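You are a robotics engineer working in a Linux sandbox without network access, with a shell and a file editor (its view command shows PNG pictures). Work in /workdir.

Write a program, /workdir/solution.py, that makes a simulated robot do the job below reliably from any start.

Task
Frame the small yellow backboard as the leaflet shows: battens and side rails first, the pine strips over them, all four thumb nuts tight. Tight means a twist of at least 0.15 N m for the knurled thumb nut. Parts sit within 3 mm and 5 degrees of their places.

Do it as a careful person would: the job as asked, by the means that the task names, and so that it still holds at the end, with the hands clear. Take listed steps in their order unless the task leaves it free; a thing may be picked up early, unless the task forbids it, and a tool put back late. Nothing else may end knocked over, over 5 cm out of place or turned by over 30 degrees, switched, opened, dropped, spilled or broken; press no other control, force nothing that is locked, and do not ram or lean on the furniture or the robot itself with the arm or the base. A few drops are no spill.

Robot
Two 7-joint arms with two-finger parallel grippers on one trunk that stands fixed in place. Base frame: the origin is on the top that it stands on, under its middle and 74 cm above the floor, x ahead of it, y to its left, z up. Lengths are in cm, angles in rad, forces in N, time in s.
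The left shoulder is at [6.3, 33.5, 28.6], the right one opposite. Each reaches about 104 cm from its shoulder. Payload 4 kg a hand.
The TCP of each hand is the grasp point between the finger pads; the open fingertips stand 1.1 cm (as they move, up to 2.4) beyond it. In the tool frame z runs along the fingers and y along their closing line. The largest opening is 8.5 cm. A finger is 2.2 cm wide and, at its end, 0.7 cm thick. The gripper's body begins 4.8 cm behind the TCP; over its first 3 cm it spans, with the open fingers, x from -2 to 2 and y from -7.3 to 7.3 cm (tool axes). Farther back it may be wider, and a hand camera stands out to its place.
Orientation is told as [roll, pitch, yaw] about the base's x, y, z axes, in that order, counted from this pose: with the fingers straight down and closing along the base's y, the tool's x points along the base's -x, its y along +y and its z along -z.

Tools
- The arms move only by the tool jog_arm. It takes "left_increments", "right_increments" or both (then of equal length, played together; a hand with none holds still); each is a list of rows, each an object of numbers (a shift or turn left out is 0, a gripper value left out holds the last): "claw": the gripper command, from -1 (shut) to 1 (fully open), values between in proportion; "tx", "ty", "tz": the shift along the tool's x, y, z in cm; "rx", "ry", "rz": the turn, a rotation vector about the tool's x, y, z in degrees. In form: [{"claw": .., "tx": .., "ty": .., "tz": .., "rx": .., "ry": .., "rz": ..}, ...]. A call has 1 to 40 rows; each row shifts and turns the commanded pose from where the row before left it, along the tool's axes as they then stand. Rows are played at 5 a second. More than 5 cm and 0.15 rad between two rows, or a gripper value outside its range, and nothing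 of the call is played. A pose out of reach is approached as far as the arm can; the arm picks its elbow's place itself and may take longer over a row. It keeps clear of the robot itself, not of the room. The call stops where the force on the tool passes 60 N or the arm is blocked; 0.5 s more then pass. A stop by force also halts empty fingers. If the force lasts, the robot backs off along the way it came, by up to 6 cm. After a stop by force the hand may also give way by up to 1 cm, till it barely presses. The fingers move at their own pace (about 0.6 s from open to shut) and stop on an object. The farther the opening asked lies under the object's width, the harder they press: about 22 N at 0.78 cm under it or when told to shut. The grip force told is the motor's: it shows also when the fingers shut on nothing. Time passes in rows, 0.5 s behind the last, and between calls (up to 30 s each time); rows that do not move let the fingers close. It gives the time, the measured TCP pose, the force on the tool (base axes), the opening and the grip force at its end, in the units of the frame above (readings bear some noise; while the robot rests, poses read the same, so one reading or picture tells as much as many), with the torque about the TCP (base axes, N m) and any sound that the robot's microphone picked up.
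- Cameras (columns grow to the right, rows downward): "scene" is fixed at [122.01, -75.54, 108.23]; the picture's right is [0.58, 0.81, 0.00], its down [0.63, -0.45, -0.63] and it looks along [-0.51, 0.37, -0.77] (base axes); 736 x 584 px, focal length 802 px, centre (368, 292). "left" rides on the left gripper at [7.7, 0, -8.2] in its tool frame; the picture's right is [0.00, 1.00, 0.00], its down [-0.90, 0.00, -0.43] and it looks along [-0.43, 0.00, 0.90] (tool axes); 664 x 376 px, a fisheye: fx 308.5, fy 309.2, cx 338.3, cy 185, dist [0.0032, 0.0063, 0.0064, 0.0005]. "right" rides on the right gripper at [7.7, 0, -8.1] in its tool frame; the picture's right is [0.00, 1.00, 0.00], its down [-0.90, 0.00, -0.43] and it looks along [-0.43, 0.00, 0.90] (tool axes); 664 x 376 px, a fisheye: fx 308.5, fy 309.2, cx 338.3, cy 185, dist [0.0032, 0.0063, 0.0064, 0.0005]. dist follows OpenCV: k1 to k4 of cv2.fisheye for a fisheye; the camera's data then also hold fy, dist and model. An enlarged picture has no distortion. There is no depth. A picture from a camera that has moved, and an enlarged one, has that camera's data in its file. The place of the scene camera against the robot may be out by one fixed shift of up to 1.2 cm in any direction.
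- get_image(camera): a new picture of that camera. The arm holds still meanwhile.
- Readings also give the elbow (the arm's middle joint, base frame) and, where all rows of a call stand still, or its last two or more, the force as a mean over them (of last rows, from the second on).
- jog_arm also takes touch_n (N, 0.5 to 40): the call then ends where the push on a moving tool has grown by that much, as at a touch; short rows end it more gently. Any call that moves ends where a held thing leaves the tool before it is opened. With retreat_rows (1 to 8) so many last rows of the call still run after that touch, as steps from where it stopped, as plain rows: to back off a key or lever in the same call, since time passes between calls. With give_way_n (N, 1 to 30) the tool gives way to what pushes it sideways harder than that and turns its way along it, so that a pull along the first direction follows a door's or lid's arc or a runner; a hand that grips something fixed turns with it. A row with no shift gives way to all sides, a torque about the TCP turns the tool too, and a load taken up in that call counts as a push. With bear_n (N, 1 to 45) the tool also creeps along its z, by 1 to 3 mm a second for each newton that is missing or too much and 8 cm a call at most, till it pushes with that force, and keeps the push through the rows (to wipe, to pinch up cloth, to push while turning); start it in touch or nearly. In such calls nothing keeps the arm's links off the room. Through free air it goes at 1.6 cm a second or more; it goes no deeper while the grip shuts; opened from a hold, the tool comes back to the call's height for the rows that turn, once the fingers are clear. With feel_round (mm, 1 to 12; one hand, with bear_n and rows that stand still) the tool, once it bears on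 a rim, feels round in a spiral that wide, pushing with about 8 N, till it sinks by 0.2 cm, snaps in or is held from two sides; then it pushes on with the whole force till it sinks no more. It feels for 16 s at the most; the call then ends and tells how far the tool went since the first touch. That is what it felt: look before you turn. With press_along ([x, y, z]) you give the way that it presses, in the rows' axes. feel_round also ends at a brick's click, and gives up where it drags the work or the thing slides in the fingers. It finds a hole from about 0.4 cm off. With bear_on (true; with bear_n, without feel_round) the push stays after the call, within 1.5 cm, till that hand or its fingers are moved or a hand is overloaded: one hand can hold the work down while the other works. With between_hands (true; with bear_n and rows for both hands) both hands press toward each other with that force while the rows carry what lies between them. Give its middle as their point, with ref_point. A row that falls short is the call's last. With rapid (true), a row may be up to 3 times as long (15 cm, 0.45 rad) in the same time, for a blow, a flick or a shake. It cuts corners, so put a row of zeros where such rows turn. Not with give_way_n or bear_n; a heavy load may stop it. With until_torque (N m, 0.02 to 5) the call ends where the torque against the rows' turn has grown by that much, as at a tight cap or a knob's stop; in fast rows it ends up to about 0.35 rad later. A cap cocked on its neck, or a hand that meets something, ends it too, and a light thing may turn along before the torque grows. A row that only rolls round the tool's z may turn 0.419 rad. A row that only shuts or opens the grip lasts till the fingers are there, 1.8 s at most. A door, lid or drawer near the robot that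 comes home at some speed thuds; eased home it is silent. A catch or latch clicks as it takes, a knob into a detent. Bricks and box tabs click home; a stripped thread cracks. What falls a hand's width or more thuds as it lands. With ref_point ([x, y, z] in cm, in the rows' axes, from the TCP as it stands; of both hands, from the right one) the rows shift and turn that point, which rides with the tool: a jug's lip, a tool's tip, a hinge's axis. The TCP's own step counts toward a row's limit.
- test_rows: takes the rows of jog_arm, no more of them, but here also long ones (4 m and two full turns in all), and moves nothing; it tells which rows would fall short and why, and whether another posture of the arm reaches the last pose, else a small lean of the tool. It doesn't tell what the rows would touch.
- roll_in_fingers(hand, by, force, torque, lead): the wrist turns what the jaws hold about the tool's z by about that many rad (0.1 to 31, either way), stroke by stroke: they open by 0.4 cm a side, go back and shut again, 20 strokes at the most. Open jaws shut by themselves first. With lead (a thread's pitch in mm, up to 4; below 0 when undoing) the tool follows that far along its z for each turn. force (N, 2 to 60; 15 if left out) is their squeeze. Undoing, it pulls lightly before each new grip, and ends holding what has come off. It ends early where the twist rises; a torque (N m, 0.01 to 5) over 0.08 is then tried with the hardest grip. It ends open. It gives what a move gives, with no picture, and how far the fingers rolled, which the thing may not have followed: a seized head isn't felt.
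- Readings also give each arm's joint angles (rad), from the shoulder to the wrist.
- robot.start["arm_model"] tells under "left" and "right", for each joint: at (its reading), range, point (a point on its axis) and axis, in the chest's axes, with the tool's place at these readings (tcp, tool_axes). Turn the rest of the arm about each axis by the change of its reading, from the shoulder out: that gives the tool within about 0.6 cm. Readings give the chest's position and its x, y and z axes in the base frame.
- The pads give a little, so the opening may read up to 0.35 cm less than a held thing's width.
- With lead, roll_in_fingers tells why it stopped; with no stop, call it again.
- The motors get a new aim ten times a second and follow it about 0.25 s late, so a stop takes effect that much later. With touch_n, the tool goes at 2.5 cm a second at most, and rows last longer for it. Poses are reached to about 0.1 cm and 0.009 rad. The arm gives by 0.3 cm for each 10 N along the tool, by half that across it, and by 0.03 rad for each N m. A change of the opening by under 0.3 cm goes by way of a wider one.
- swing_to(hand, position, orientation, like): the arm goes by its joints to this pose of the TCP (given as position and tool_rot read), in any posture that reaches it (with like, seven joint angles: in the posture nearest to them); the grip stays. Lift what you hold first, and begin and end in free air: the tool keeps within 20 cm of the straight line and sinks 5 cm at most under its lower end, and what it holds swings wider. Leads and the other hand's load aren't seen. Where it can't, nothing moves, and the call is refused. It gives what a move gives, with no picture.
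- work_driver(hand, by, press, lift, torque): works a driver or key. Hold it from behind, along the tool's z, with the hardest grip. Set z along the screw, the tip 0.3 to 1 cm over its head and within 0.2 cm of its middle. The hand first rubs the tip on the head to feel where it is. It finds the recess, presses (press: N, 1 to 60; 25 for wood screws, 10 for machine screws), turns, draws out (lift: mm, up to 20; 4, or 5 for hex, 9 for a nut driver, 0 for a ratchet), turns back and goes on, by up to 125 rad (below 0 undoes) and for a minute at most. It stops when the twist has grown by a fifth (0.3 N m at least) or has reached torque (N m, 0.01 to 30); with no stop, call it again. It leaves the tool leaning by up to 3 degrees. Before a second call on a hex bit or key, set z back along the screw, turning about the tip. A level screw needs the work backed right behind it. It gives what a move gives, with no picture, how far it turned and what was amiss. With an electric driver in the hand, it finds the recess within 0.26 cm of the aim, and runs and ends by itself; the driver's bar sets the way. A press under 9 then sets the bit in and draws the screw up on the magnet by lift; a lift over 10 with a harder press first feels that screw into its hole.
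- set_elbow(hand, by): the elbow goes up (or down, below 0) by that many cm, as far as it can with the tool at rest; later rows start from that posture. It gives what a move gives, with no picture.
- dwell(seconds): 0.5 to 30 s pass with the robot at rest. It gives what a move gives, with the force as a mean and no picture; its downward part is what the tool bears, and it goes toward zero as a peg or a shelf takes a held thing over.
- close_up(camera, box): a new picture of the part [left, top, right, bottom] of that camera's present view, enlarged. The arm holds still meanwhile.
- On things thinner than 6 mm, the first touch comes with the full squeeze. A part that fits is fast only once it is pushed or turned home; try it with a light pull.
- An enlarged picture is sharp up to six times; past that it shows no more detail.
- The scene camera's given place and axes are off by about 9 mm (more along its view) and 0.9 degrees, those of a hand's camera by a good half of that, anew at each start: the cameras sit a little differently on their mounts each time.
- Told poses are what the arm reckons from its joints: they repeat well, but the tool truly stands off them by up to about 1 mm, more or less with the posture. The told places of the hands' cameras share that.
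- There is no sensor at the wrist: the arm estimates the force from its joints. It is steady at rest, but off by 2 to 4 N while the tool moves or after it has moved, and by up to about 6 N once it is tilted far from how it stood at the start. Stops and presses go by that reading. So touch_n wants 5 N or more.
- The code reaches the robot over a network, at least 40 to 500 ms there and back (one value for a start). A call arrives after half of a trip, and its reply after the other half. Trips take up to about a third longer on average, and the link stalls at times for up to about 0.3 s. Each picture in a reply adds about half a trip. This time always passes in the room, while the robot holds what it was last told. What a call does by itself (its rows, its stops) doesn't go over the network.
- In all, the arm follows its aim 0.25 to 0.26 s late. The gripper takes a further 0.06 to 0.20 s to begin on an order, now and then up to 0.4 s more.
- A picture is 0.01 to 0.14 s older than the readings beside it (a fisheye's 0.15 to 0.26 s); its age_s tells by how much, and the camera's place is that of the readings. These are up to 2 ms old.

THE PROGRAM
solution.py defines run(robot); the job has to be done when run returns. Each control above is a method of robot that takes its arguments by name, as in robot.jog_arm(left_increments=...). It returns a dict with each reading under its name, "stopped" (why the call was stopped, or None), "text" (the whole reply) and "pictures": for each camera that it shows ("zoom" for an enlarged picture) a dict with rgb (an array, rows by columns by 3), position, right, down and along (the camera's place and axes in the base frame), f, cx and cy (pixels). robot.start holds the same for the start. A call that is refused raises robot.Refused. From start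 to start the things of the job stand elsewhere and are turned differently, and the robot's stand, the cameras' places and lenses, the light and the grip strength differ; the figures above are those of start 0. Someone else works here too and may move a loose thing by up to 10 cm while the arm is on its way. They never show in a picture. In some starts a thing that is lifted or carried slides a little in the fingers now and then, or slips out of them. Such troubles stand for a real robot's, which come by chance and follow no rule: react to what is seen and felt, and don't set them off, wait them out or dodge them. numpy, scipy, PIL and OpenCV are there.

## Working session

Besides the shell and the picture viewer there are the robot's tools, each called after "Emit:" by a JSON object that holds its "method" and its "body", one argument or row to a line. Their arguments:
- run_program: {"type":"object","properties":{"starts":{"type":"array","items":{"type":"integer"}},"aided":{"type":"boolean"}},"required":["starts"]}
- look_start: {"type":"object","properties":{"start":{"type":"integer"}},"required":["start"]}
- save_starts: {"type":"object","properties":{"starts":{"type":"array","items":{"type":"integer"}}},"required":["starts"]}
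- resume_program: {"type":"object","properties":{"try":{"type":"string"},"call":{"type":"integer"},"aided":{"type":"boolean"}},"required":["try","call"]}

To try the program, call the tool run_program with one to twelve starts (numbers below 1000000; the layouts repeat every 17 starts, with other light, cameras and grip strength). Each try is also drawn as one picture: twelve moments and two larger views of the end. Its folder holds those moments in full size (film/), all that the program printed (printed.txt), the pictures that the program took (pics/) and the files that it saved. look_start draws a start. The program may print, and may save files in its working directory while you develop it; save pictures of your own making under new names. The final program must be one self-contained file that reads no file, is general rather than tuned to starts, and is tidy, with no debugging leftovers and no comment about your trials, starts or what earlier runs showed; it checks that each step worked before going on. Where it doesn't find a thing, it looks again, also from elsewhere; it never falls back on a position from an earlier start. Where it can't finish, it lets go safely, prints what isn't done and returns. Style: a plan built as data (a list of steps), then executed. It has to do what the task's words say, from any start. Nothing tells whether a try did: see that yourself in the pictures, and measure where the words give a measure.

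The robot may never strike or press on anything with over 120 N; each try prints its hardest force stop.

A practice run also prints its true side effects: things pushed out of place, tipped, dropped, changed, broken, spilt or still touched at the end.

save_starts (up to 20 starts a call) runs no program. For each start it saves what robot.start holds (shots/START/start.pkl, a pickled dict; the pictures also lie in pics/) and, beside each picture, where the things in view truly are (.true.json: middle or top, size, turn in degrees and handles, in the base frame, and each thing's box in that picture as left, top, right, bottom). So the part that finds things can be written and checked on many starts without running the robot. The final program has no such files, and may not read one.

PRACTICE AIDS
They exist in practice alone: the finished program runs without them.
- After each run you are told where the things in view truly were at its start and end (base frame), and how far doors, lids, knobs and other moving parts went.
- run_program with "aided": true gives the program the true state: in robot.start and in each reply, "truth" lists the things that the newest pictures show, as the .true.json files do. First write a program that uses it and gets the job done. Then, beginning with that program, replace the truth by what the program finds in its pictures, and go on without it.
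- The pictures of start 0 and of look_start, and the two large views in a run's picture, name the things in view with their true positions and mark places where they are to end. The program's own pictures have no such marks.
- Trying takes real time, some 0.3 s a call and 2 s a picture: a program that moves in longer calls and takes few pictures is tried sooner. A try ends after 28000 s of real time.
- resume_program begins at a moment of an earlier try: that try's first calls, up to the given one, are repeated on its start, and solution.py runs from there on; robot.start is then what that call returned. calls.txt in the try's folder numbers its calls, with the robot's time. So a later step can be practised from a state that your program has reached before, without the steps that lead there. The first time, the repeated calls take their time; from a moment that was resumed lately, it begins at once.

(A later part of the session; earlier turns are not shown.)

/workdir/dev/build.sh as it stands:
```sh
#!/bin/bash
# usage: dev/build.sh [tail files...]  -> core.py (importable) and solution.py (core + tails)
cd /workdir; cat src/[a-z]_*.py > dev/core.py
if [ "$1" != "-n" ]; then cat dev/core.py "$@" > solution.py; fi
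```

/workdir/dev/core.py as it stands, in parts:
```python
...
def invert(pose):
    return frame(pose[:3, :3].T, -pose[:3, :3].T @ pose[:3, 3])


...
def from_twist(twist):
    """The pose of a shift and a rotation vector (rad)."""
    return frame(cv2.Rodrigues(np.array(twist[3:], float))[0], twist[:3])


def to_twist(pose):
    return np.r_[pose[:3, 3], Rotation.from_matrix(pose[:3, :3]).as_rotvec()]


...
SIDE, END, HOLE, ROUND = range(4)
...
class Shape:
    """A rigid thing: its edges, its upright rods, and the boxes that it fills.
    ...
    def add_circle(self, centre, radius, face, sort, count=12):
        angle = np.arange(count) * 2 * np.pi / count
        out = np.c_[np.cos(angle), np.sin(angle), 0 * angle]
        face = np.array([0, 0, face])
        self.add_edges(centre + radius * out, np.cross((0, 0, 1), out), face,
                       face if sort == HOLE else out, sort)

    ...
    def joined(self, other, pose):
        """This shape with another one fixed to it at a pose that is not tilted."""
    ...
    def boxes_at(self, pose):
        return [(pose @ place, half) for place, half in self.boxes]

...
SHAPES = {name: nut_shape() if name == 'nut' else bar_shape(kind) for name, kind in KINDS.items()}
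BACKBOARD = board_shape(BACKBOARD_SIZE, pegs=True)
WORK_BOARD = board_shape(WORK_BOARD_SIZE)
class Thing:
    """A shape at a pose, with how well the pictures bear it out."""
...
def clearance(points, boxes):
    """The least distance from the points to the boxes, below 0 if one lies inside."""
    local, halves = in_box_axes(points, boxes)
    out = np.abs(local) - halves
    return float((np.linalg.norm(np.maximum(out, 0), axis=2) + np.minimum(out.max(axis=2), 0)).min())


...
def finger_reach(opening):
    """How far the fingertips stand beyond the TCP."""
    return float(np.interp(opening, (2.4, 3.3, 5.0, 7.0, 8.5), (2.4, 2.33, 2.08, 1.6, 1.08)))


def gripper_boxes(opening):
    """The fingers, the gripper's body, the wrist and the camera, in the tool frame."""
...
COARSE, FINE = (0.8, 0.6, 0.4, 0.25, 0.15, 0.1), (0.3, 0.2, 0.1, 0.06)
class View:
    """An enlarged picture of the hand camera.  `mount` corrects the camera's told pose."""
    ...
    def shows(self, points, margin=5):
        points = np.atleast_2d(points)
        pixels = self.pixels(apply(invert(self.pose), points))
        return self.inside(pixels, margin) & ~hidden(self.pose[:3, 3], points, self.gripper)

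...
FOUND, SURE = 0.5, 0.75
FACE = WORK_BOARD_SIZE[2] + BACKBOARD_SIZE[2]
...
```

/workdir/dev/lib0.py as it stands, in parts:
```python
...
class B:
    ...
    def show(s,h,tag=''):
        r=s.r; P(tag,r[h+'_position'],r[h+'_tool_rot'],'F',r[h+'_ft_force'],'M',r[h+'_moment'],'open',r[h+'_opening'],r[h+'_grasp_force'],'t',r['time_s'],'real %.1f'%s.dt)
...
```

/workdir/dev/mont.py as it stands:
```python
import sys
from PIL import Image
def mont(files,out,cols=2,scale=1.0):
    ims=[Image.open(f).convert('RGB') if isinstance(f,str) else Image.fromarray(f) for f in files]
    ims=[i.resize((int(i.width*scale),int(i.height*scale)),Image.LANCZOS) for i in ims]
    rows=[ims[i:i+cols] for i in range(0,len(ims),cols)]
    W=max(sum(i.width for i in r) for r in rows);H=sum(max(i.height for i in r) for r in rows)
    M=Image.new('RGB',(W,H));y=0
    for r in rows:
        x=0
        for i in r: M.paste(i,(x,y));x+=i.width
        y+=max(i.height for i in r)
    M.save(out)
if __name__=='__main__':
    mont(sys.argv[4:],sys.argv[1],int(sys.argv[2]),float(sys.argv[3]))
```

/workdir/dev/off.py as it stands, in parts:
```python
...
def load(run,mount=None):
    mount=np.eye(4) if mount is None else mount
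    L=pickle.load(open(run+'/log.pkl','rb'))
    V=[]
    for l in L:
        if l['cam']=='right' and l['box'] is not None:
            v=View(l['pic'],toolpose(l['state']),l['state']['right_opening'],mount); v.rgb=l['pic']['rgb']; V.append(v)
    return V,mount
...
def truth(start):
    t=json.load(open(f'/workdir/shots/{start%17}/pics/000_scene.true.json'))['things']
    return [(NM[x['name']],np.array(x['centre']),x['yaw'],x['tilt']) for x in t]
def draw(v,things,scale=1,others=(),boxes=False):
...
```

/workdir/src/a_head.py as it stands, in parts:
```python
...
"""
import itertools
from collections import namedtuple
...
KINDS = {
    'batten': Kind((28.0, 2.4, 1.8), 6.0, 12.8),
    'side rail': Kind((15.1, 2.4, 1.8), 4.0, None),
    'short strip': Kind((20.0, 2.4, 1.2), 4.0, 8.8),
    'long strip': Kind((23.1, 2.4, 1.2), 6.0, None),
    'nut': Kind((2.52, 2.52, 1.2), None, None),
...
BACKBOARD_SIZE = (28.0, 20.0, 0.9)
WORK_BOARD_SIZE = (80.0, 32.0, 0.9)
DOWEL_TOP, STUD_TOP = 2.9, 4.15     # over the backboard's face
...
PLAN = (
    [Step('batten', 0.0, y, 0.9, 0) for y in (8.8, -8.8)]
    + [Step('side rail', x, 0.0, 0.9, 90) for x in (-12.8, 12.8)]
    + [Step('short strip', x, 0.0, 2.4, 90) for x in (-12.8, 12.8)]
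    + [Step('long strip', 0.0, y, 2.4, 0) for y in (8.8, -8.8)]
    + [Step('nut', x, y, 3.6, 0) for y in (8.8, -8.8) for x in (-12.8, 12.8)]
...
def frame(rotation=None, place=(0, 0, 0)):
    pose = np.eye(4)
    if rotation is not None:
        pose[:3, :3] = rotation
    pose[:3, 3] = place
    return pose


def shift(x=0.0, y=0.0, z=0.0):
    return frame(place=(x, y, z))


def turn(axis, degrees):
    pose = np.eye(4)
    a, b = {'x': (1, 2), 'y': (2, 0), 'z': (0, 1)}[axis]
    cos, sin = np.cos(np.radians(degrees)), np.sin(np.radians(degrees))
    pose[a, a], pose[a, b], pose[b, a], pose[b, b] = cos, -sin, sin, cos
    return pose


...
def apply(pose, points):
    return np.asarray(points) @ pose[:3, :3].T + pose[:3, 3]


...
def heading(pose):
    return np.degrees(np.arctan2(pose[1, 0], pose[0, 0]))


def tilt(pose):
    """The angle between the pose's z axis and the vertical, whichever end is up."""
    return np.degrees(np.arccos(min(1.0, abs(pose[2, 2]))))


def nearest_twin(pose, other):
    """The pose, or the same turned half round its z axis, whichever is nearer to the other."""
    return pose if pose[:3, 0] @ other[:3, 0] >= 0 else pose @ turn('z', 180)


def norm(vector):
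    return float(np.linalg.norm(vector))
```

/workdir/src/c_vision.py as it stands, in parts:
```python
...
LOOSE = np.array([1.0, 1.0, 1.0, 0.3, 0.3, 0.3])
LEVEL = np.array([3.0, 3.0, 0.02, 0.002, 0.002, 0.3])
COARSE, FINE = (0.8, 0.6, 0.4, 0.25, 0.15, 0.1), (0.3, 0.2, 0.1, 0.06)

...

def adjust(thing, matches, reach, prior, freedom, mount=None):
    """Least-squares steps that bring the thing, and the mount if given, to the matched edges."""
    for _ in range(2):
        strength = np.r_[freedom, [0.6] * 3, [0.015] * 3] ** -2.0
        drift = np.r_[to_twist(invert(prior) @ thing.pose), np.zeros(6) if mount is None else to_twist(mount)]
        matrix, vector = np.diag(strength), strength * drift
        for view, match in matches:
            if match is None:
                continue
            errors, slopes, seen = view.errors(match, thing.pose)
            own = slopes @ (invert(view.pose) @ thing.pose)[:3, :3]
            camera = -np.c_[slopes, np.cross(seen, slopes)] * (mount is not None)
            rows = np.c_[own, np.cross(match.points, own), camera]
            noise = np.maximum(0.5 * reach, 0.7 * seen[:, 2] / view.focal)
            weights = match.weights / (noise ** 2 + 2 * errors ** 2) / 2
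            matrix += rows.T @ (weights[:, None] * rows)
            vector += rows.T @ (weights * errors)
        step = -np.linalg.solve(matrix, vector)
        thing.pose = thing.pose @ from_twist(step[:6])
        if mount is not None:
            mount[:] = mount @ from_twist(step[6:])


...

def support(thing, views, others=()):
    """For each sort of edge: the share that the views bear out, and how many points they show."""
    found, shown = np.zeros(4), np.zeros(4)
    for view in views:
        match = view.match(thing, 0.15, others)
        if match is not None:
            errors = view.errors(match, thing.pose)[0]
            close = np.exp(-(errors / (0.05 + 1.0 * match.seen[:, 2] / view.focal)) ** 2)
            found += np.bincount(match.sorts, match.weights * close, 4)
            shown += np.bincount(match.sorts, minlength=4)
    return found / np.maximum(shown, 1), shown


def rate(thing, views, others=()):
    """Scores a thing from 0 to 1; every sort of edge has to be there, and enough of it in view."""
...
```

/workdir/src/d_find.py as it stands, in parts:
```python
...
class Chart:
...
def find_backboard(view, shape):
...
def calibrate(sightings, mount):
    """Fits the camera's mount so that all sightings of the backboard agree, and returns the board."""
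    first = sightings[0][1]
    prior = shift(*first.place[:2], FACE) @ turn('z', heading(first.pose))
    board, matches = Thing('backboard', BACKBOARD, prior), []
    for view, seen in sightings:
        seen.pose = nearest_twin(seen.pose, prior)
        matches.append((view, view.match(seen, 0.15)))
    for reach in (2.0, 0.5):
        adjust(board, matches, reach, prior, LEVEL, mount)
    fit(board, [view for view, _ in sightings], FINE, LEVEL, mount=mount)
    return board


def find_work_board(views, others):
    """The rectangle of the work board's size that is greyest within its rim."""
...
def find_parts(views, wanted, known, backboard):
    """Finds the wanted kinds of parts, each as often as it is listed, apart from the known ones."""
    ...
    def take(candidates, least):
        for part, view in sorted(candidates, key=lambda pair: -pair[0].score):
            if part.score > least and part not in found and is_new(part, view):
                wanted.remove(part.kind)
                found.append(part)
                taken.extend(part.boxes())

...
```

```bash
cd /workdir; python3 - <<'E'
s=open('src/c_vision.py').read()
a=s.index('def adjust('); b=s.index('def support(')
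s=s[:a]+'''def adjust(entries, reach, mount=None):
    """Least-squares steps that bring things, and the mount if given, to their matched edges.

    An entry holds a thing, its (view, match) pairs, its expected pose and its freedom about that.
    """
    for _ in range(2):
        strength = np.concatenate([freedom for *_, freedom in entries] + [MOUNT_ERROR]) ** -2.0
        drift = [to_twist(invert(prior) @ thing.pose) for thing, _, prior, _ in entries]
        drift.append(np.zeros(6) if mount is None else to_twist(mount))
        matrix, vector = np.diag(strength), strength * np.concatenate(drift)
        for i, (thing, matches, _, _) in enumerate(entries):
            columns = np.r_[6 * i:6 * i + 6, -6:0]
            for view, match in matches:
                if match is None:
                    continue
                errors, slopes, seen = view.errors(match, thing.pose)
                own = slopes @ (invert(view.pose) @ thing.pose)[:3, :3]
                camera = -np.c_[slopes, np.cross(seen, slopes)] * (mount is not None)
                rows = np.c_[own, np.cross(match.points, own), camera]
                noise = np.maximum(0.5 * reach, 0.7 * seen[:, 2] / view.focal)
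                weights = match.weights / (noise ** 2 + 2 * errors ** 2) / 2
                matrix[np.ix_(columns, columns)] += rows.T @ (weights[:, None] * rows)
                vector[columns] += rows.T @ (weights * errors)
        steps = -np.linalg.solve(matrix, vector).reshape(-1, 6)
        for (thing, *_), step in zip(entries, steps):
            thing.pose = thing.pose @ from_twist(step)
        if mount is not None:
            mount[:] = mount @ from_twist(steps[-1])


def fit(thing, views, reaches, freedom=LOOSE, others=()):
    """Moves the thing until its edges meet those in the views, and returns its score.

    `freedom` tells how far it may be expected to be from where it began, in its own axes.
    """
    prior = thing.pose
    for reach in reaches:
        adjust([(thing, [(view, view.match(thing, reach, others)) for view in views], prior, freedom)], reach)
    return rate(thing, views, others)


def fit_mount(things, views, mount):
    """Refines the camera's mount together with level things that several views show."""
    priors = [thing.pose for thing in things]
    for reach in FINE:
        adjust([(thing, [(view, view.match(thing, reach)) for view in views], prior, LEVEL)
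                for thing, prior in zip(things, priors)], reach, mount)


'''+s[b:]
s=s.replace("COARSE, FINE =","MOUNT_ERROR = np.array([0.6, 0.6, 0.6, 0.015, 0.015, 0.015])\nCOARSE, FINE =")
open('src/c_vision.py','w').write(s)
s=open('src/d_find.py').read()
s=s.replace("""        adjust(board, matches, reach, prior, LEVEL, mount)
    fit(board, [view for view, _ in sightings], FINE, LEVEL, mount=mount)
""","""        adjust([(board, matches, prior, LEVEL)], reach, mount)
    fit_mount([board], [view for view, _ in sightings], mount)
""")
open('src/d_find.py','w').write(s)
E
dev/build.sh -n
cat > dev/t3.py <<'E'
from off import *
V,mount=load('runs/006_start1')
ims=[]
for i in (0,4,7):
    v=V[i]; ims.append(draw(v,[],1,boxes=True))
mont(ims,'dev/m0.png',3,.85)
E
python3 dev/t3.py
```

```text
(no output)
```

View /workdir/dev/m0.png

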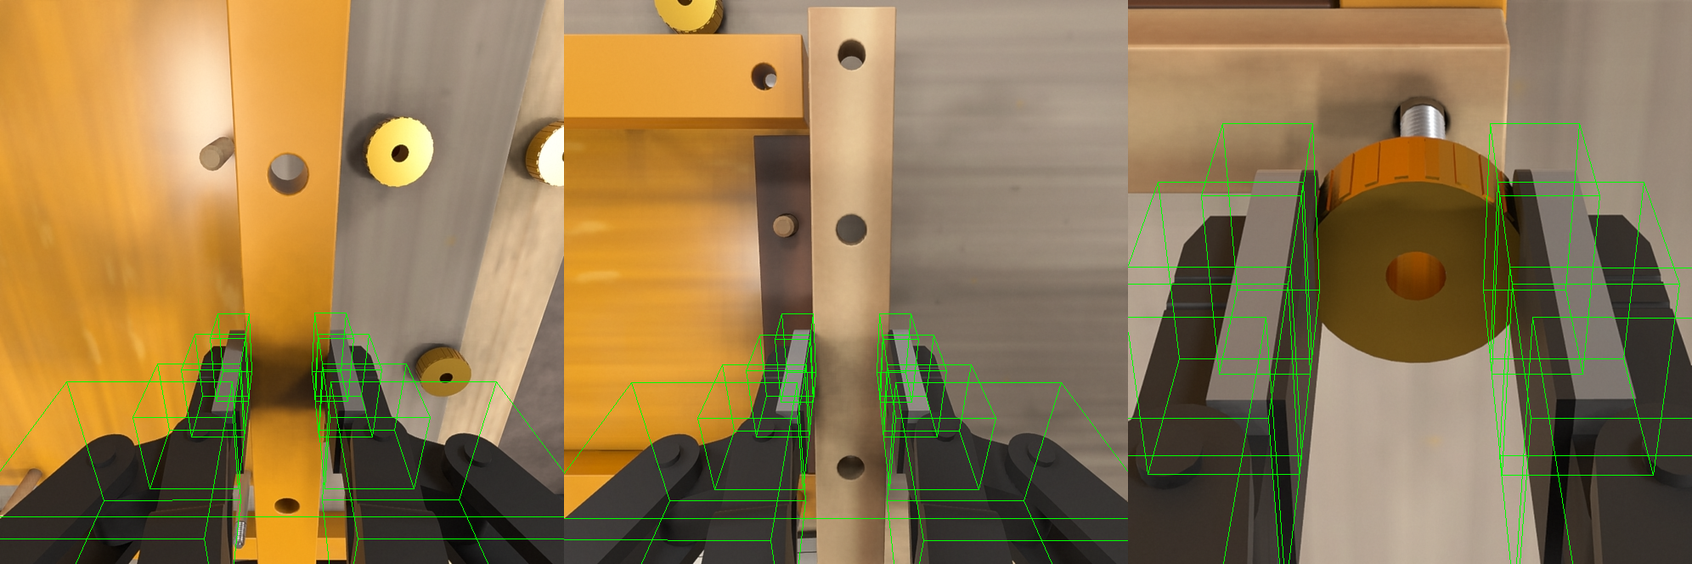

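```bash
cd /workdir; cat > src/e_arm.py <<'E'

# ---------------------------------------------------------------- the right arm

DOWN = turn('y', 180)
SHOULDER, HAND_LENGTH = np.array([6.0, -33.0, 28.6]), 31.0
NEAREST, FARTHEST = 26.0, 71.8      # from the shoulder to the wrist
CAMERA = np.array([7.7, 0.0, -8.2])
WIDE_OPEN, TIP = 8.5, finger_reach(0)
WIDE, TALL, CLOSE = (188, 0, 488, 260), (200, 0, 476, 340), (268, 130, 408, 310)    # parts of the picture


class Setback(Exception):
    """An attempt has failed, and another may follow."""


def tool_pose(place, yaw, lean=0.0, roll=0.0):
    return frame(place=place) @ turn('z', yaw) @ turn('y', lean) @ turn('x', roll) @ DOWN


def posture(poses):
    """For tool poses: the wrist's range and bearing from the shoulder, the tool's height, its yaw
    from that bearing (0 to 360, as the last joint turns), its lean and roll, and the arm's span."""
    poses = np.reshape(poses, (-1, 4, 4))
    wrist = poses[:, :3, 3] - HAND_LENGTH * poses[:, :3, 2] - SHOULDER
    bearing = np.degrees(np.arctan2(wrist[:, 1], wrist[:, 0]))
    yaw, lean, roll = Rotation.from_matrix((poses @ DOWN)[:, :3, :3]).as_euler('ZYX', degrees=True).T
    return np.c_[np.hypot(wrist[:, 0], wrist[:, 1]), bearing, poses[:, 2, 3], (yaw - bearing) % 360, lean, roll,
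                 np.linalg.norm(wrist, axis=1)]


def in_reach(poses, margin=0.0):
    _, _, _, yaw, lean, roll, span = posture(poses).T
    return ((span > NEAREST + margin) & (span < FARTHEST - margin) & (abs(yaw - 180) < 155)
            & (lean > -35) & (lean < 66) & (abs(roll) < 52))


def drawn_in(pose):
    """The pose, shifted level toward the shoulder if it lies beyond reach."""
    radius, bearing, *_, span = posture(pose)[0]
    excess = max(0.0, span - FARTHEST) * span / radius
    return frame(place=-excess * turn('z', bearing)[:3, 0]) @ pose


def between(start, end, shares):
    """Poses on the way from one to another; the wrist goes round the shoulder."""
    first, last = posture([start, end])
    poses = []
    for share in shares:
        radius, bearing, height, yaw, lean, roll, _ = first + share * (last - first)
        pose = tool_pose((0, 0, height), yaw + bearing, lean, roll)
        pose[:2, 3] = SHOULDER[:2] + radius * turn('z', bearing)[:2, 0] + HAND_LENGTH * pose[:2, 2]
        poses.append(pose)
    return poses


def rows_between(start, end, step, swing=0.14):
    """Rows that ease in and out, none of them longer than `step` or turning more than `swing` rad."""
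    count = 1
    while True:
        speeds = np.minimum(3, np.minimum(np.arange(count), np.arange(count)[::-1]) + 1)
        poses = between(start, end, np.r_[0, np.cumsum(speeds)] / speeds.sum())
        twists = np.array([to_twist(invert(a) @ b) for a, b in zip(poses, poses[1:])])
        excess = max(np.linalg.norm(twists[:, :3], axis=1).max() / step,
                     np.linalg.norm(twists[:, 3:], axis=1).max() / swing)
        if excess <= 1:
            twists[:, 3:] = np.degrees(twists[:, 3:])
            return [dict(zip(('tx', 'ty', 'tz', 'rx', 'ry', 'rz'), map(float, twist))) for twist in twists]
        count = max(count + 1, int(count * excess * 0.9))


def claw(opening):
    return float(np.clip(2 * opening / WIDE_OPEN - 1, -1, 1))


class Hand:
    """The right hand: its readings, its moves and its camera."""

    def __init__(self, robot):
        self.robot, self.readings = robot, dict(robot.start)
        self.mount = np.eye(4)
        self.holding = False

    def pose_of(self, side):
        rotation = Rotation.from_euler('xyz', self.readings[side + '_tool_rot']).as_matrix()
        return frame(rotation, self.readings[side + '_position']) @ DOWN

    @property
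    def pose(self):
        return self.pose_of('right')

    @property
    def opening(self):
        return self.readings['right_opening']

    def call(self, control, **arguments):
        """Runs a control; returns whether it ended at the touch or twist that was asked for."""
        reply = getattr(self.robot, control)(**arguments)
        self.readings.update(reply)
        stopped = reply.get('stopped') or ''
        if 'left the tool' in stopped:
            if self.holding:
                self.holding = False
                raise Setback('the part slipped out of the fingers')
            return self.call(control, **arguments) if control != 'jog_arm' else False
        if stopped and 'asked' not in stopped and 'feel_round' not in arguments:
            raise Setback(stopped)
        return bool(stopped)

    def jog(self, rows, **options):
        return any(self.call('jog_arm', right_increments=rows[i:i + 40], **options) for i in range(0, len(rows), 40))

    def move(self, *poses, step=None, opening=None, **options):
        """Goes through the poses; returns whether a touch ended the move."""
        step = step or (2.5 if self.holding else 4.5)
        route = [self.pose, *poses]
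        rows = [row for start, end in zip(route, route[1:]) for row in rows_between(start, end, step)]
        if opening is not None:
            rows[0]['claw'] = claw(opening)
        return self.jog(rows, **options)

    def settle(self, goal, lever, tolerance=0.05):
        """Corrects the pose till points at the lever's length from the TCP are within tolerance."""
        for _ in range(5):
            error = to_twist(invert(self.pose) @ goal)
            if norm(error[:2]) + lever * abs(error[5]) < tolerance and abs(error[2]) < 0.15:
                break
            self.jog(rows_between(self.pose, goal, 1.0) + [{}])

    def can_follow(self, *poses):
        route = [self.pose, *poses]
        rows = [row for start, end in zip(route, route[1:]) for row in rows_between(start, end, 15, 0.7)]
        return 'fall short' not in self.robot.test_rows(right_increments=rows[:40])['text']

    def set_opening(self, opening):
        self.jog([{'claw': claw(opening)}, {}])

    def let_go(self, opening):
        self.holding = False
        self.set_opening(opening)

    def look(self, box):
        self.jog([{}])
        picture = self.robot.close_up(camera='right', box=list(box))['pictures']['zoom']
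        return View(picture, self.pose, self.opening, self.mount)

E
cat > src/f_plan.py <<'E'

# ---------------------------------------------------------------- planning grasps and landings

Grasp = namedtuple('Grasp', 'cost pose opening width held direct')

TABLE = (shift(50, 0, -5), np.array([200.0, 200.0, 5.0]))
ROBOT = [(shift(*SHOULDER[:2], 16) @ turn('z', angle), np.array([4.8, 3.0, 16.0])) for angle in (0, 60, 120)] \
    + [(shift(z=20) @ turn('z', angle), np.array([5.5, 3.4, 20.0])) for angle in (0, 60, 120)]


def surface(boxes, spacings):
    """Points spread over the faces of the boxes."""
    points = []
    for (pose, half), spacing in zip(boxes, spacings):
        axes = [np.linspace(-1, 1, int(np.ceil(2 * h / spacing)) + 1) for h in half]
        grid = np.stack(np.meshgrid(*axes), -1).reshape(-1, 3)
        points.append(apply(pose, grid[np.abs(grid).max(axis=1) == 1] * half))
    return np.vstack(points)


@functools.lru_cache(None)
def gripper_points(opening):
    return surface(gripper_boxes(opening), [0.75, 0.8, 1.2, 2.0] * 2 + [2.2, 5.0, 2.5])


def part_points(part):
    """Points on the part's edges, in its own frame."""
    return part.shape.edges[::2, :3]


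def levelled(part, held):
    """The tool's lean and roll that bring a held part nearest to lying flat, and what is left."""
    up = (DOWN @ held)[:3, 2]
    if part.kind == 'nut':
        lean = (np.degrees(np.arctan2(-up[0], up[2])) + 165) % 360 - 165
        roll = np.degrees(np.arcsin(up[1]))
    else:
        up = up * np.sign(up[2] + 1e-9)
        lean, roll = np.degrees(np.arcsin(-up[0])), np.degrees(np.arctan2(up[1], up[2]))
    possible = np.clip((lean, roll), (-30, -45), (60, 45))
    return *possible, norm(possible - (lean, roll))


def grip_frame(part):
    """A frame in the part with z upward and y the way to close on it; its width and its height."""
    if part.kind == 'nut':
        up = part.pose[:3, 2] * np.sign(part.pose[2, 2] + 1e-9)
        level = np.cross((0, 0, 1), up) if tilt(part.pose) > 1 else np.cross(up, (1, 0, 0))
        level = level / norm(level)
        return frame(np.column_stack([np.cross(level, up), level, up]), apply(part.pose, (0, 0, 0.175))), 2.5, 0.85
    quarter = max(range(4), key=lambda k: (part.pose @ turn('x', 90 * k))[2, 2])
    _, width, height = KINDS[part.kind].size
    return (part.pose @ turn('x', 90 * quarter), *((height, width) if quarter % 2 else (width, height)))


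def grip_styles(part):
    """Ways to meet a part: (cost, offset along it, spin, skew, lean, roll)."""
    if part.kind == 'nut':
        spins = range(0, 360, 15) if tilt(part.pose) < 15 else (0, 180)
        return [(abs(lean) / 25, 0, spin, 0, lean, 0) for spin in spins for lean in range(-90, 91, 10)]
    room = KINDS[part.kind].size[0] / 2 - 2.5
    offsets = [x for x in (0, 2, -2, 4, -4, 6, -6, 8, -8) if abs(x) <= room]
    return [(abs(x) / 4 + abs(lean) / 25 + abs(skew) / 10 + abs(roll) / 8, x, spin, skew, lean, roll)
            for x in offsets for spin in (0, 180) for skew in range(-60, 61, 10)
            for lean in range(-20, 61, 10) for roll in (-10, 0, 10)]


def grip_pose(part, base, height, style, lift):
    """The tool's pose for a style, its fingertips so far over the part's underside."""
    _, x, spin, skew, lean, roll = style
    tool = tool_pose((x, 0, 0), spin + skew, lean, roll)
    if part.kind == 'nut':
        return base @ tool @ shift(z=0.775 - lift - TIP)
    rise = 1.1 * abs(np.sin(np.radians(lean))) + 1.2 * abs(np.sin(np.radians(roll)))
    return base @ shift(z=lift + rise - height / 2) @ tool @ shift(z=-TIP)


def approach(pose, distance):
    """The pose, raised in the plane of the fingers."""
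    up = np.array([0, 0, 1]) - pose[2, 1] * pose[:3, 1]
    return frame(place=distance * up / norm(up)) @ pose


def lookout(pose):
    """Where the hand stands to look at a part that it is about to take."""
    return drawn_in(shift(z=2.0) @ pose @ shift(z=-11.0))


def plan_grasps(part, supports, obstacles, present):
    """Grasps that are in reach and clear of everything else, the best few first."""
    base, width, height = grip_frame(part)
    styles = grip_styles(part)
    poses = np.array([grip_pose(part, base, height, style, 0.25) for style in styles])
    turns = abs(posture(poses)[:, 3] - posture(present)[0, 3])
    costs = np.array([style[0] for style in styles]) + turns / 500
    lifts = (1.1, 1.4) if height > width else (0.25, 0.4, 0.55, 0.7)
    grasps = []
    for index in sorted(np.nonzero(in_reach(poses))[0], key=lambda i: costs[i])[:500]:
        if len(grasps) >= 6 and costs[index] > grasps[5].cost:
            break
        _, x, spin, skew, lean, roll = style = styles[index]
        across = (width + 2.2 * abs(np.sin(np.radians(skew)))) / np.cos(np.radians(skew))
        options = []
        for margin in (0.9, 0.6, 0.35):
            opening = round(min(WIDE_OPEN, across + 2 * margin), 1)
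            points = np.vstack([gripper_points(opening), gripper_points(round(width, 1))])
            lift = next((lift for lift in lifts if clearance(
                apply(grip_pose(part, base, height, style, lift), points), supports) > 0.13), None)
            if lift is not None:
                pose = grip_pose(part, base, height, style, lift)
                room = min(clearance(apply(approach(pose, d), points), obstacles) for d in (0, 1.5))
                options.append((min(room, margin, 0.7) - (lift - lifts[0]), room, opening, lift, pose))
                if options[-1][0] >= 0.6:
                    break
        if not options or max(option[1] for option in options) < 0.05:
            continue
        ease, room, opening, lift, pose = max((o for o in options if o[1] >= 0.05), key=lambda o: o[0])
        squared = grip_pose(part, base, height, (0, x, spin, 0, lean, 0), lift)
        held = invert(squared) @ part.pose
        flat = height < width and (part.kind != 'nut' or part.pose[2, 2] > 0.97)
        direct = flat and lean == skew == roll == 0 and abs(x) <= 2
        cost = costs[index] + 5 * (0.7 - ease) + 2 * (not direct) + levelled(part, held)[2] / 8
        if skew:
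            cost += 1.5 * (clearance(apply(pose @ held, part_points(part)), obstacles) < 0)
        grasps = sorted(grasps + [Grasp(cost, pose, opening, width, held, direct)], key=lambda grasp: grasp.cost)
    return grasps[:6]


def plan_landings(part, held, width, work_board, obstacles, present):
    """Tool poses that lay a held part on a free spot of the work board, handy to take it from."""
    lean, roll, _ = levelled(part, held)
    own = apply(held, part_points(part))
    points = np.vstack([own, gripper_points(round(width + 1.6, 1))])
    half = np.array(WORK_BOARD_SIZE[:2]) / 2
    spots = apply(work_board.pose, [(x, y, 0) for x in np.arange(-half[0], half[0], 1.5)
                                    for y in np.arange(-half[1] + 2.5, half[1] - 2, 1.5)])
    spots = spots[in_reach([tool_pose(spot + (0, 0, 2.6), 200) for spot in spots], 3.5)]
    poses = []
    for yaw in range(0, 360, 15):
        pose = tool_pose((0, 0, 0), yaw, lean, roll)
        offset = np.r_[-(pose @ held)[:2, 3], 0.12 - apply(pose, points)[:, 2].min()]
        poses += [frame(place=spot + offset) @ pose for spot in spots]
    poses = np.array(poses)[in_reach(poses, 1.0)]
    costs = np.linalg.norm((poses @ held - present @ held)[:, :2, 3], axis=1) / 12 \
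        + abs(posture(poses)[:, 3] - posture(present)[0, 3]) / 60
    for room in (3.0, 2.0, 1.2):
        for pose in poses[np.argsort(costs)]:
            lying = apply(pose, own[::3])
            if ((abs(apply(invert(work_board.pose), lying)[:, :2]) < half - 0.4 * room).all()
                    and clearance(lying, obstacles) > room and clearance(apply(pose, points), obstacles) > 0.6):
                yield pose

E
cat > src/g_job.py <<'E'

# ---------------------------------------------------------------- the job

# Where the camera stands to look the table over: place, yaw, lean.
SURVEY = [((52, -28, 38), 90, 0), ((34, -20, 45), 180, 0), ((22, -8, 42), 270, 0), ((52, -7, 36), 270, 0),
          ((58, -21, 43), 180, 10), ((85, -19, 43), 190, 22), ((80, -30, 40), 130, 25)]
GUARD = 9.0         # the push (N) that ends a move which should touch nothing
TIGHT = 0.28        # the twist (N m) that the nuts get
IN_HAND = np.array([0.6, 0.15, 0.4, 0.02, 0.08, 0.02])
STUD = Shape()
STUD.rods.append((0, 0, 0.3, -0.95, -0.15))
STUD.add_circle(np.zeros(3), 0.2, 1, ROUND, 16)


def viewpoint(place, yaw, lean):
    return drawn_in(tool_pose(place, yaw, lean) @ frame(place=-CAMERA))


def slot(step):
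    """A part's place in the backboard's frame."""
    return shift(step.x, step.y, step.z) @ turn('z', step.turn)


class Job:
    def __init__(self, robot):
        self.hand = Hand(robot)
        self.board = self.work_board = None
        self.loose, self.done = [], []
        self.part = self.held = self.width = None   # the part in the hand, its pose there, its width

    # ---- what stands where

    def supports(self):
        return [TABLE] + self.work_board.boxes() + self.board.boxes()[:1]

    def obstacles(self, but=None):
        """The pegs, the parts, the robot's own trunk, and the slope where the leaflet stands."""
        leaflet = (self.work_board.pose @ shift(y=WORK_BOARD_SIZE[1] / 2 + 3.5) @ turn('x', -18) @ shift(0, 6, 13),
                   np.array([30.0, 6.0, 15.0]))
        boxes = [box for part in self.loose if part is not but for box in part.boxes()[:4]]
        return boxes + self.board.boxes()[1:] + ROBOT + [leaflet]

    def occluders(self, but=None):
        things = [thing for thing in self.loose + [self.board] if thing is not but and thing.score > 0]
        return [box for thing in things for box in thing.boxes()] + ROBOT

    def missing(self):
        kinds = [step.kind for step in PLAN if step not in self.done]
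        for part in self.loose + ([self.part] if self.hand.holding else []):
            if part.score > 0 and part.kind in kinds:
                kinds.remove(part.kind)
        return kinds

    def rest(self, part, views):
        """Lays the part's pose flat on what is under it, if the views agree with that as well."""
        if tilt(part.pose) > 35:
            return
        lying = apply(part.pose, part.shape.core)
        floor = 0.0
        for board, size in ((self.work_board, WORK_BOARD_SIZE), (self.board, BACKBOARD_SIZE)):
            beyond = (abs(apply(invert(board.pose), lying)[:, :2]) - np.array(size[:2]) / 2).max(axis=1)
            if beyond[len(beyond) // 2] < 0:
                floor = board.place[2]
            elif beyond.min() < 1.0:
                return
        eye, height = views[-1].pose[:3, 3], floor + KINDS[part.kind].size[2] / 2
        place = eye + (part.place - eye) * (height - eye[2]) / (part.place[2] - eye[2])
        upside = 180 * (part.kind == 'nut' and part.pose[2, 2] < 0)
        flat = Thing(part.kind, part.shape, frame(place=place) @ turn('z', heading(part.pose)) @ turn('x', upside))
        if fit(flat, views, FINE, LEVEL * (1, 1, 2, 1, 1, 1), self.occluders(part)) > part.score - 0.05:
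            part.pose, part.score = flat.pose, flat.score

    def search(self, views):
        """Seeks the missing parts in the views; each one found replaces a doubted one."""
        known = [part for part in self.loose if part.score > 0]
        found = find_parts(views, self.missing(), known, self.board) if self.missing() else []
        for part in found:
            doubted = [old for old in self.loose if old.score == 0 and old.kind == part.kind]
            if doubted:
                self.loose.remove(min(doubted, key=lambda old: norm(old.place - part.place)))
            self.loose.append(part)
            self.rest(part, views)
        return found

    def recheck(self, parts, views):
        """Measures the parts anew, and doubts those that are no longer where they were."""
        for part in parts:
            fresh = Thing(part.kind, part.shape, part.pose)
            if fit(fresh, views, COARSE, LOOSE * (1, 1, 1, 0.4, 0.4, 1), self.occluders(part)) > FOUND + 0.1:
                part.pose, part.score = fresh.pose, fresh.score
                self.rest(part, views)
            else:
                part.score = 0

    def survey(self, aside=(0, 0, 0), twist=0):
        """Looks the whole table over and finds everything anew."""
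        views = []
        for place, yaw, lean in SURVEY:
            self.travel(viewpoint(np.add(place, aside), yaw + twist, lean), WIDE_OPEN)
            views.append(self.hand.look(WIDE))
        if self.board is None:
            sightings = [(view, find_backboard(view, BACKBOARD)) for view in views]
            sightings = [(view, board) for view, board in sightings if board and board.score > 0.7]
            if len(sightings) < 2:
                raise Setback('the backboard was not found')
            self.board = calibrate(sightings, self.hand.mount)
        elif not self.refit_board(views):
            self.find_board(views)
        self.work_board = find_work_board(views, self.board.boxes() + ROBOT) or self.work_board
        if self.work_board is None:
            raise Setback('the work board was not found')
        self.loose = []
        self.search(views)
        if not self.done:
            fit_mount([self.board] + [part for part in self.loose if tilt(part.pose) < 0.5], views, self.hand.mount)

    def refit_board(self, views, others=()):
        board = Thing('backboard', self.board.shape, self.board.pose)
        if fit(board, views, COARSE, LEVEL * (1, 1, 3, 1, 1, 1), self.occluders(self.board) + list(others)) > FOUND:
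            self.board = board
        return self.board is board

    def find_board(self, views):
        boards = [board for board in (find_backboard(view, self.board.shape) for view in views) if board]
        if not boards:
            raise Setback('the backboard was not found')
        best = max(boards, key=lambda board: board.score)
        level = shift(*best.place[:2], FACE) @ turn('z', heading(best.pose))
        self.board.pose = nearest_twin(level, self.board.pose)
        self.refit_board(views)

    # ---- moving about

    def travel(self, goal, opening=None):
        """Goes to the goal, no higher over things than it takes to keep clear of them."""
        start = self.hand.pose
        points = gripper_points(round(max(self.hand.opening, opening or 0), 1))[::2]
        if self.hand.holding:
            points = np.vstack([points, apply(self.held, part_points(self.part))])
        boxes = self.supports() + self.obstacles() if self.work_board else [TABLE]
        need = min([1.0] + [clearance(apply(pose, points), boxes) - 0.1 for pose in (start, goal)])
        for height in min(start[2, 3], goal[2, 3]) + np.array([0, 1.5, 3, 4.5, 6, 8, 11, 15, 20, 30]):
            ends = [drawn_in(shift(z=height - pose[2, 3]) @ pose) if height > pose[2, 3] + 0.01 else pose
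                    for pose in (start, goal)]
            count = int(5 + norm(goal[:3, 3] - start[:3, 3]) / 2 + abs(np.diff(posture(ends)[:, 3])[0]) / 8)
            if all(clearance(apply(pose, points), boxes) > need for pose in between(*ends, np.linspace(0, 1, count))):
                break
        route = [pose for pose in ends if pose is not start and pose is not goal]
        self.hand.move(*route, goal, opening=opening)
        if norm(self.hand.pose[:3, 3] - goal[:3, 3]) > 0.6:
            self.hand.move(goal)
        if norm(self.hand.pose[:3, 3] - goal[:3, 3]) > 2.0:
            raise Setback('the arm fell short')

    def get_ready(self):
        """Parks the left hand high up beside the leaflet and brings the right one over the work."""
        hand = self.hand
        hand.call('jog_arm', **{
            side + '_increments': [{'tz': float(hand.pose_of(side)[2, 3] - height) / 8}] * 8
            for side, height in (('left', 40), ('right', 38))})
        left = hand.pose_of('left')
        way = left[:3, :3].T @ ((32, 14, 42) - left[:3, 3])
        count = int(norm(way) / 4) + 1
        hand.call('jog_arm', left_increments=[dict(zip(('tx', 'ty', 'tz'), map(float, way / count)))] * count)
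        hand.call('swing_to', hand='right', position=[52, -26, 30], orientation=[0, 0, np.pi / 2],
                  like=[0.15, 0.45, 0, 1.4, 0, 1.3, -1.7])

    # ---- taking a part

    def grasp_for(self, part):
        for grasp in plan_grasps(part, self.supports(), self.obstacles(part), self.hand.pose):
            if self.hand.can_follow(lookout(grasp.pose), approach(grasp.pose, 3), grasp.pose):
                return grasp
        return None

    def choose(self, step):
        """The part of the step's kind that is handiest to take."""
        place = apply(self.board.pose, (step.x, step.y, 0))
        options = []
        for part in self.loose:
            if part.kind == step.kind and part.score > 0:
                grasps = plan_grasps(part, self.supports(), self.obstacles(part), self.hand.pose)
                options += [(grasps[0].cost + norm(part.place - place) / 30, part)] if grasps else []
        return min(options, key=lambda option: option[0], default=(0, None))[1]

    def look_closely(self, part, pose):
        """Measures the part from over a grasp pose; returns it, or the one found in its stead."""
        self.travel(lookout(pose), WIDE_OPEN)
        views = [self.hand.look(TALL)]
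        if part.kind == 'nut' and tilt(part.pose) > 8:
            yaw = posture(pose)[0, 3]
            for twist in (-70, 70) if yaw > 180 else (70, -70):
                other = frame(place=part.place + (0, 0, 4)) @ turn('z', twist) @ frame(place=-part.place) @ lookout(pose)
                if in_reach(other)[0] and len(views) == 1:
                    self.travel(other)
                    views.append(self.hand.look(TALL))
        near = [other for other in self.loose if other is part
                or other.score > 0 and clearance(part.place[None], other.boxes()) < 5
                and views[0].shows(apply(other.pose, other.shape.core)).mean() > 0.7]
        self.recheck(near, views)
        found = self.search(views)
        if part.score > 0:
            return part
        for other in found:
            if other.kind == part.kind:
                return other
        raise Setback(f'the {part.kind} is no longer where it was')

    def pick(self, part):
        """Takes the part and lifts it; returns the grasp."""
        hand, looked_from = self.hand, None
        for _ in range(4):
            grasp = self.grasp_for(part)
            if grasp is None:
                raise Setback(f'there is no way to take the {part.kind}')
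            if looked_from is not None and norm(looked_from[:3, 3] - grasp.pose[:3, 3]) < 4:
                break
            looked_from = grasp.pose
            part = self.look_closely(part, grasp.pose)
        self.travel(approach(grasp.pose, 3.0), grasp.opening)
        hand.settle(approach(grasp.pose, 3.0), 0, 0.08 if part.kind == 'nut' else 0.15)
        if hand.move(grasp.pose, step=0.6, touch_n=GUARD) and hand.pose[2, 3] > grasp.pose[2, 3] + 0.3:
            raise Setback(f'the fingers met something on the way to the {part.kind}')
        self.held = invert(hand.pose) @ grasp.pose @ grasp.held
        hand.set_opening(0)
        part.score = 0
        if hand.opening < grasp.width - 0.6:
            raise Setback(f'the fingers missed the {part.kind}')
        self.loose.remove(part)
        self.part, self.width, hand.holding, part.score = part, grasp.width, True, 1
        hand.move(shift(z=1.2) @ hand.pose, step=0.3)
        hand.move(shift(z=1.8) @ hand.pose, step=0.8)
        if abs(hand.opening - grasp.width) > 0.45:
            hand.holding = hand.opening > 0.8
            raise Setback(f'the {part.kind} does not sit squarely in the fingers')
        return grasp

    def set_down(self):
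        """Lays the held part flat on a free spot of the work board."""
        hand, part = self.hand, self.part
        landings = plan_landings(part, self.held, self.width, self.work_board, self.obstacles(), hand.pose)
        pose = next((pose for pose in itertools.islice(landings, 0, 200, 10)
                     if hand.can_follow(shift(z=3) @ pose, pose)), None)
        if pose is None:
            raise Setback(f'there is no room to lay the {part.kind} down')
        self.travel(shift(z=2.5) @ pose)
        hand.move(pose, step=0.5, touch_n=6.0)
        lying = hand.pose @ self.held
        hand.let_go(hand.opening + 1.4)
        hand.move(hand.pose @ shift(z=-3.0), shift(z=2) @ hand.pose @ shift(z=-3.0), step=1.0)
        part.pose = shift(*lying[:2, 3], WORK_BOARD_SIZE[2] + KINDS[part.kind].size[2] / 2) @ turn('z', heading(lying))
        self.loose.append(part)

    # ---- putting a part in its place

    def seat(self, step):
        """The tool's pose that holds the part in its place, the way round that suits the arm best."""
        place = self.board.pose @ slot(step)
        held = self.held if self.held[2, 2] < 0 else self.held @ turn('x', 180)
        poses = [place @ turn('z', angle) @ invert(held) for angle in range(0, 360, 5 if step.kind == 'nut' else 180)]
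        if self.facing is None:
            self.facing = min(poses, key=lambda pose: abs(posture(pose)[0, 3] - 130))
        return max(poses, key=lambda pose: pose[:3, 0] @ self.facing[:3, 0])

    def measure_held(self, view):
        """Finds the part in the fingers again, in case it has slid."""
        part, tool = self.part, self.hand.pose
        tries = []
        for slide in (0, -1, 1, -2, 2, -3.5, 3.5) if part.kind != 'nut' else (0, -0.4, 0.4):
            tries.append(Thing(part.kind, part.shape, tool @ shift(slide) @ self.held))
            freedom = IN_HAND if part.kind != 'nut' else np.array([0.4, 0.4, 0.3, 0.06, 0.06, 0.01])
            if fit(tries[-1], [view], COARSE[1:] + FINE[-1:], freedom) > 0.72:
                break
        best = max(tries, key=lambda thing: thing.score)
        if best.score < FOUND:
            raise Setback(f'the {part.kind} is not seen in the fingers')
        self.held = invert(tool) @ best.pose
        return best

    def line_up(self, step):
        """Looks at the held part and its pegs in one picture; returns the tool's pose for its place."""
        hand, nut = self.hand, step.kind == 'nut'
        rise = STUD_TOP + 1.0 - step.z + KINDS[step.kind].size[2] / 2
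        for _ in range(3):
            inward = self.board.pose[:3, :3] @ np.array([-step.x, -step.y, 0]) / np.hypot(step.x, step.y)
            seat = self.seat(step)
            self.travel(frame(place=(0, 0, rise) + (-1.8 * seat[:3, 0] if nut else 3.6 * inward)) @ seat)
            view = hand.look(CLOSE if nut else TALL)
            part = self.measure_held(view)
            if nut:
                expected = self.board.pose @ shift(step.x, step.y, STUD_TOP)
                thing = Thing('stud', STUD, expected)
                fit(thing, [view], FINE, np.array([0.3, 0.3, 0.03, 0.002, 0.002, 0.01]), part.boxes())
            else:
                expected = self.board.pose
                thing = Thing('backboard', self.board.shape, expected)
                fit(thing, [view], COARSE[2:], np.array([0.3, 0.3, 0.1, 0.002, 0.002, 0.004]),
                    part.boxes() + self.occluders(self.board))
            if thing.score > (0.2 if nut else 0.4) and norm(thing.place - expected[:3, 3]) < 0.4:
                return thing.pose @ invert(expected) @ self.seat(step)
            self.overlook()
        raise Setback('the pegs are not seen where they should be')

    def overlook(self):
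        """Measures the backboard from above, and seeks it if it has been moved."""
        yaw = heading(self.hand.pose @ DOWN)
        place = self.board.place + (0, 0, 33) + 9 * tool_pose((0, 0, 0), yaw)[:3, 0]
        self.travel(viewpoint(place, yaw, 0), None if self.hand.holding else WIDE_OPEN)
        view = self.hand.look(WIDE)
        if self.hand.holding:
            view.gripper += self.part.shape.boxes_at(self.hand.pose @ self.held)
        if not self.refit_board([view]):
            self.find_board([view])
        return view

    def slide_on(self, step):
        """Pushes the held bar down over its pegs and lets go of it."""
        hand, kind = self.hand, KINDS[step.kind]
        lever = kind.stud_holes or kind.dowel_holes
        travel = (STUD_TOP if kind.stud_holes else DOWEL_TOP) - step.z + kind.size[2] / 2
        for _ in range(3):
            seat = self.line_up(step)
            above = shift(z=travel + 0.35) @ seat
            hand.move(shift(z=hand.pose[2, 3] - above[2, 3]) @ above, above, step=1.0)
            hand.settle(above, lever)
            down = (invert(hand.pose) @ shift(z=-1) @ hand.pose)[:3, 3].tolist()
            hand.jog([{}] * 8, bear_n=14.0, press_along=down)
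            if hand.pose[2, 3] - seat[2, 3] > 0.25:
                hand.jog([{}] * 8, bear_n=20.0, press_along=down, feel_round=3.0)
            if hand.pose[2, 3] - seat[2, 3] < 0.5:
                hand.let_go(self.width + 1.4)
                hand.move(shift(z=4.0) @ hand.pose, step=1.5)
                return
            hand.move(shift(z=above[2, 3] + 0.6 - hand.pose[2, 3]) @ hand.pose, step=0.6)
        raise Setback(f'the {step.kind} does not go over its pegs')

    def screw_on(self, step):
        raise Setback('not written')

    def verify(self, step):
        """Looks whether the part sits in its place, and measures the backboard for the next one."""
        view = self.overlook()
        place = self.board.pose @ slot(step)
        part = Thing(step.kind, SHAPES[step.kind], place)
        fit(part, [view], COARSE[1:], LOOSE * (1, 1, 1, 0.1, 0.2, 0.3), self.occluders())
        error = to_twist(invert(place) @ part.pose)
        if part.score < 0.4 or norm(error[:3]) > 0.3 or norm(error[3:]) > np.radians(4):
            raise Setback(f'the {step.kind} does not sit in its place')
        self.board.shape = self.board.shape.joined(part.shape, slot(step))
        self.done.append(step)
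        return part, error

    def carry_out(self, step):
        part = self.choose(step)
        if part is None:
            raise Setback(f'no {step.kind} can be taken')
        for _ in range(4):
            if self.pick(part).direct:
                self.facing = None
                (self.screw_on if step.kind == 'nut' else self.slide_on)(step)
                return self.verify(step)
            self.set_down()
            part = self.part
        raise Setback(f'the {step.kind} does not come to lie flat')

    def recover(self, attempt):
        """Frees the hand after a setback and looks at everything again."""
        hand = self.hand
        if hand.holding:
            self.set_down()
        else:
            hand.move(approach(hand.pose, 5), step=1.5)
        self.survey((0, 3 * (-1) ** attempt, -3), 15 * (-1) ** attempt)


def run(robot):
    job = Job(robot)
    job.get_ready()
    job.survey()
    for step in PLAN:
        for attempt in range(6):
            try:
                if attempt:
                    job.recover(attempt)
                job.carry_out(step)
                break
            except Setback as setback:
                print(f'{step.kind}: {setback}')
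        else:
            return
E
sed -i 's/^import itertools$/import functools\nimport itertools/' src/a_head.py
cat > dev/trace.py <<'E'


# ================= dev tracing =================
import pickle as _pk, time as _tm, traceback as _tb
_OUT=open('out.txt','w'); _T0=_tm.time(); _PICS=[]; _JOB=[None]; _N=[0]
def P(*a):
    print(*a,file=_OUT,flush=True)
def F(x,d=2): return np.array2string(np.round(np.asarray(x,float),d)+0.,separator=',',max_line_width=200,suppress_small=True).replace(' ','')
def D(p): return f'{p.kind}{F(p.place)} h{heading(p.pose):.1f} T{tilt(p.pose):.0f} s{p.score:.2f}'
def TP(T):
    q=posture(T)[0]; return f'{F(T[:3,3])} yaw{(q[3]+q[1])%360:.1f} l{q[4]:.1f} r{q[5]:.1f} d{q[6]:.0f}'
class _Spy:
    def __init__(s,r): s.r=r; s.start=r.start; s.Refused=r.Refused
    def __getattr__(s,n):
        def f(**k):
            t=_tm.time(); _N[0]+=1
            try: r=getattr(s.r,n)(**k)
            except Exception as e: P('   #%d'%_N[0],n,'EXC',repr(e)[:300]); raise
            rows=k.get('right_increments'); opt={a:b for a,b in k.items() if a not in('right_increments','left_increments','press_along','camera','hand')}
            if n=='close_up': _PICS.append(dict(pic=r['pictures']['zoom'],tool=_JOB[0].hand.pose,opening=_JOB[0].hand.opening,mount=_JOB[0].hand.mount.copy(),call=_N[0])); P(f'   #{_N[0]} PIC {len(_PICS)-1}')
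            elif n=='test_rows':
                if 'every row' not in r['text']: P(f'   #{_N[0]} test',r['text'][:300].replace('\n',' | '))
            elif 'right_position' in r:
                T=frame(Rotation.from_euler('xyz',r['right_tool_rot']).as_matrix(),r['right_position'])@DOWN
                ex=' | '.join(l for l in r['text'].split('\n') if not l.startswith(('left','right','chest','time_s')) and l.strip())
                P(f'   #{_N[0]} {n[:4]}{len(rows) if rows else ""}',opt or '',TP(T),'F'+F(r['right_ft_force'],0),'Mz%.2f'%r['right_moment'][2],'o%.2f'%r['right_opening'],'q'+F(r['right_joint angles'],1),'t%.0f/%.0f'%(r['time_s'],_tm.time()-_T0),ex[:400])
            return r
        return f
def _wrap(name,after=None,before=None):
    g=getattr(Job,name)
    def f(self,*a,**k):
        _JOB[0]=self
        if before: P(before(self,*a))
        try: r=g(self,*a,**k)
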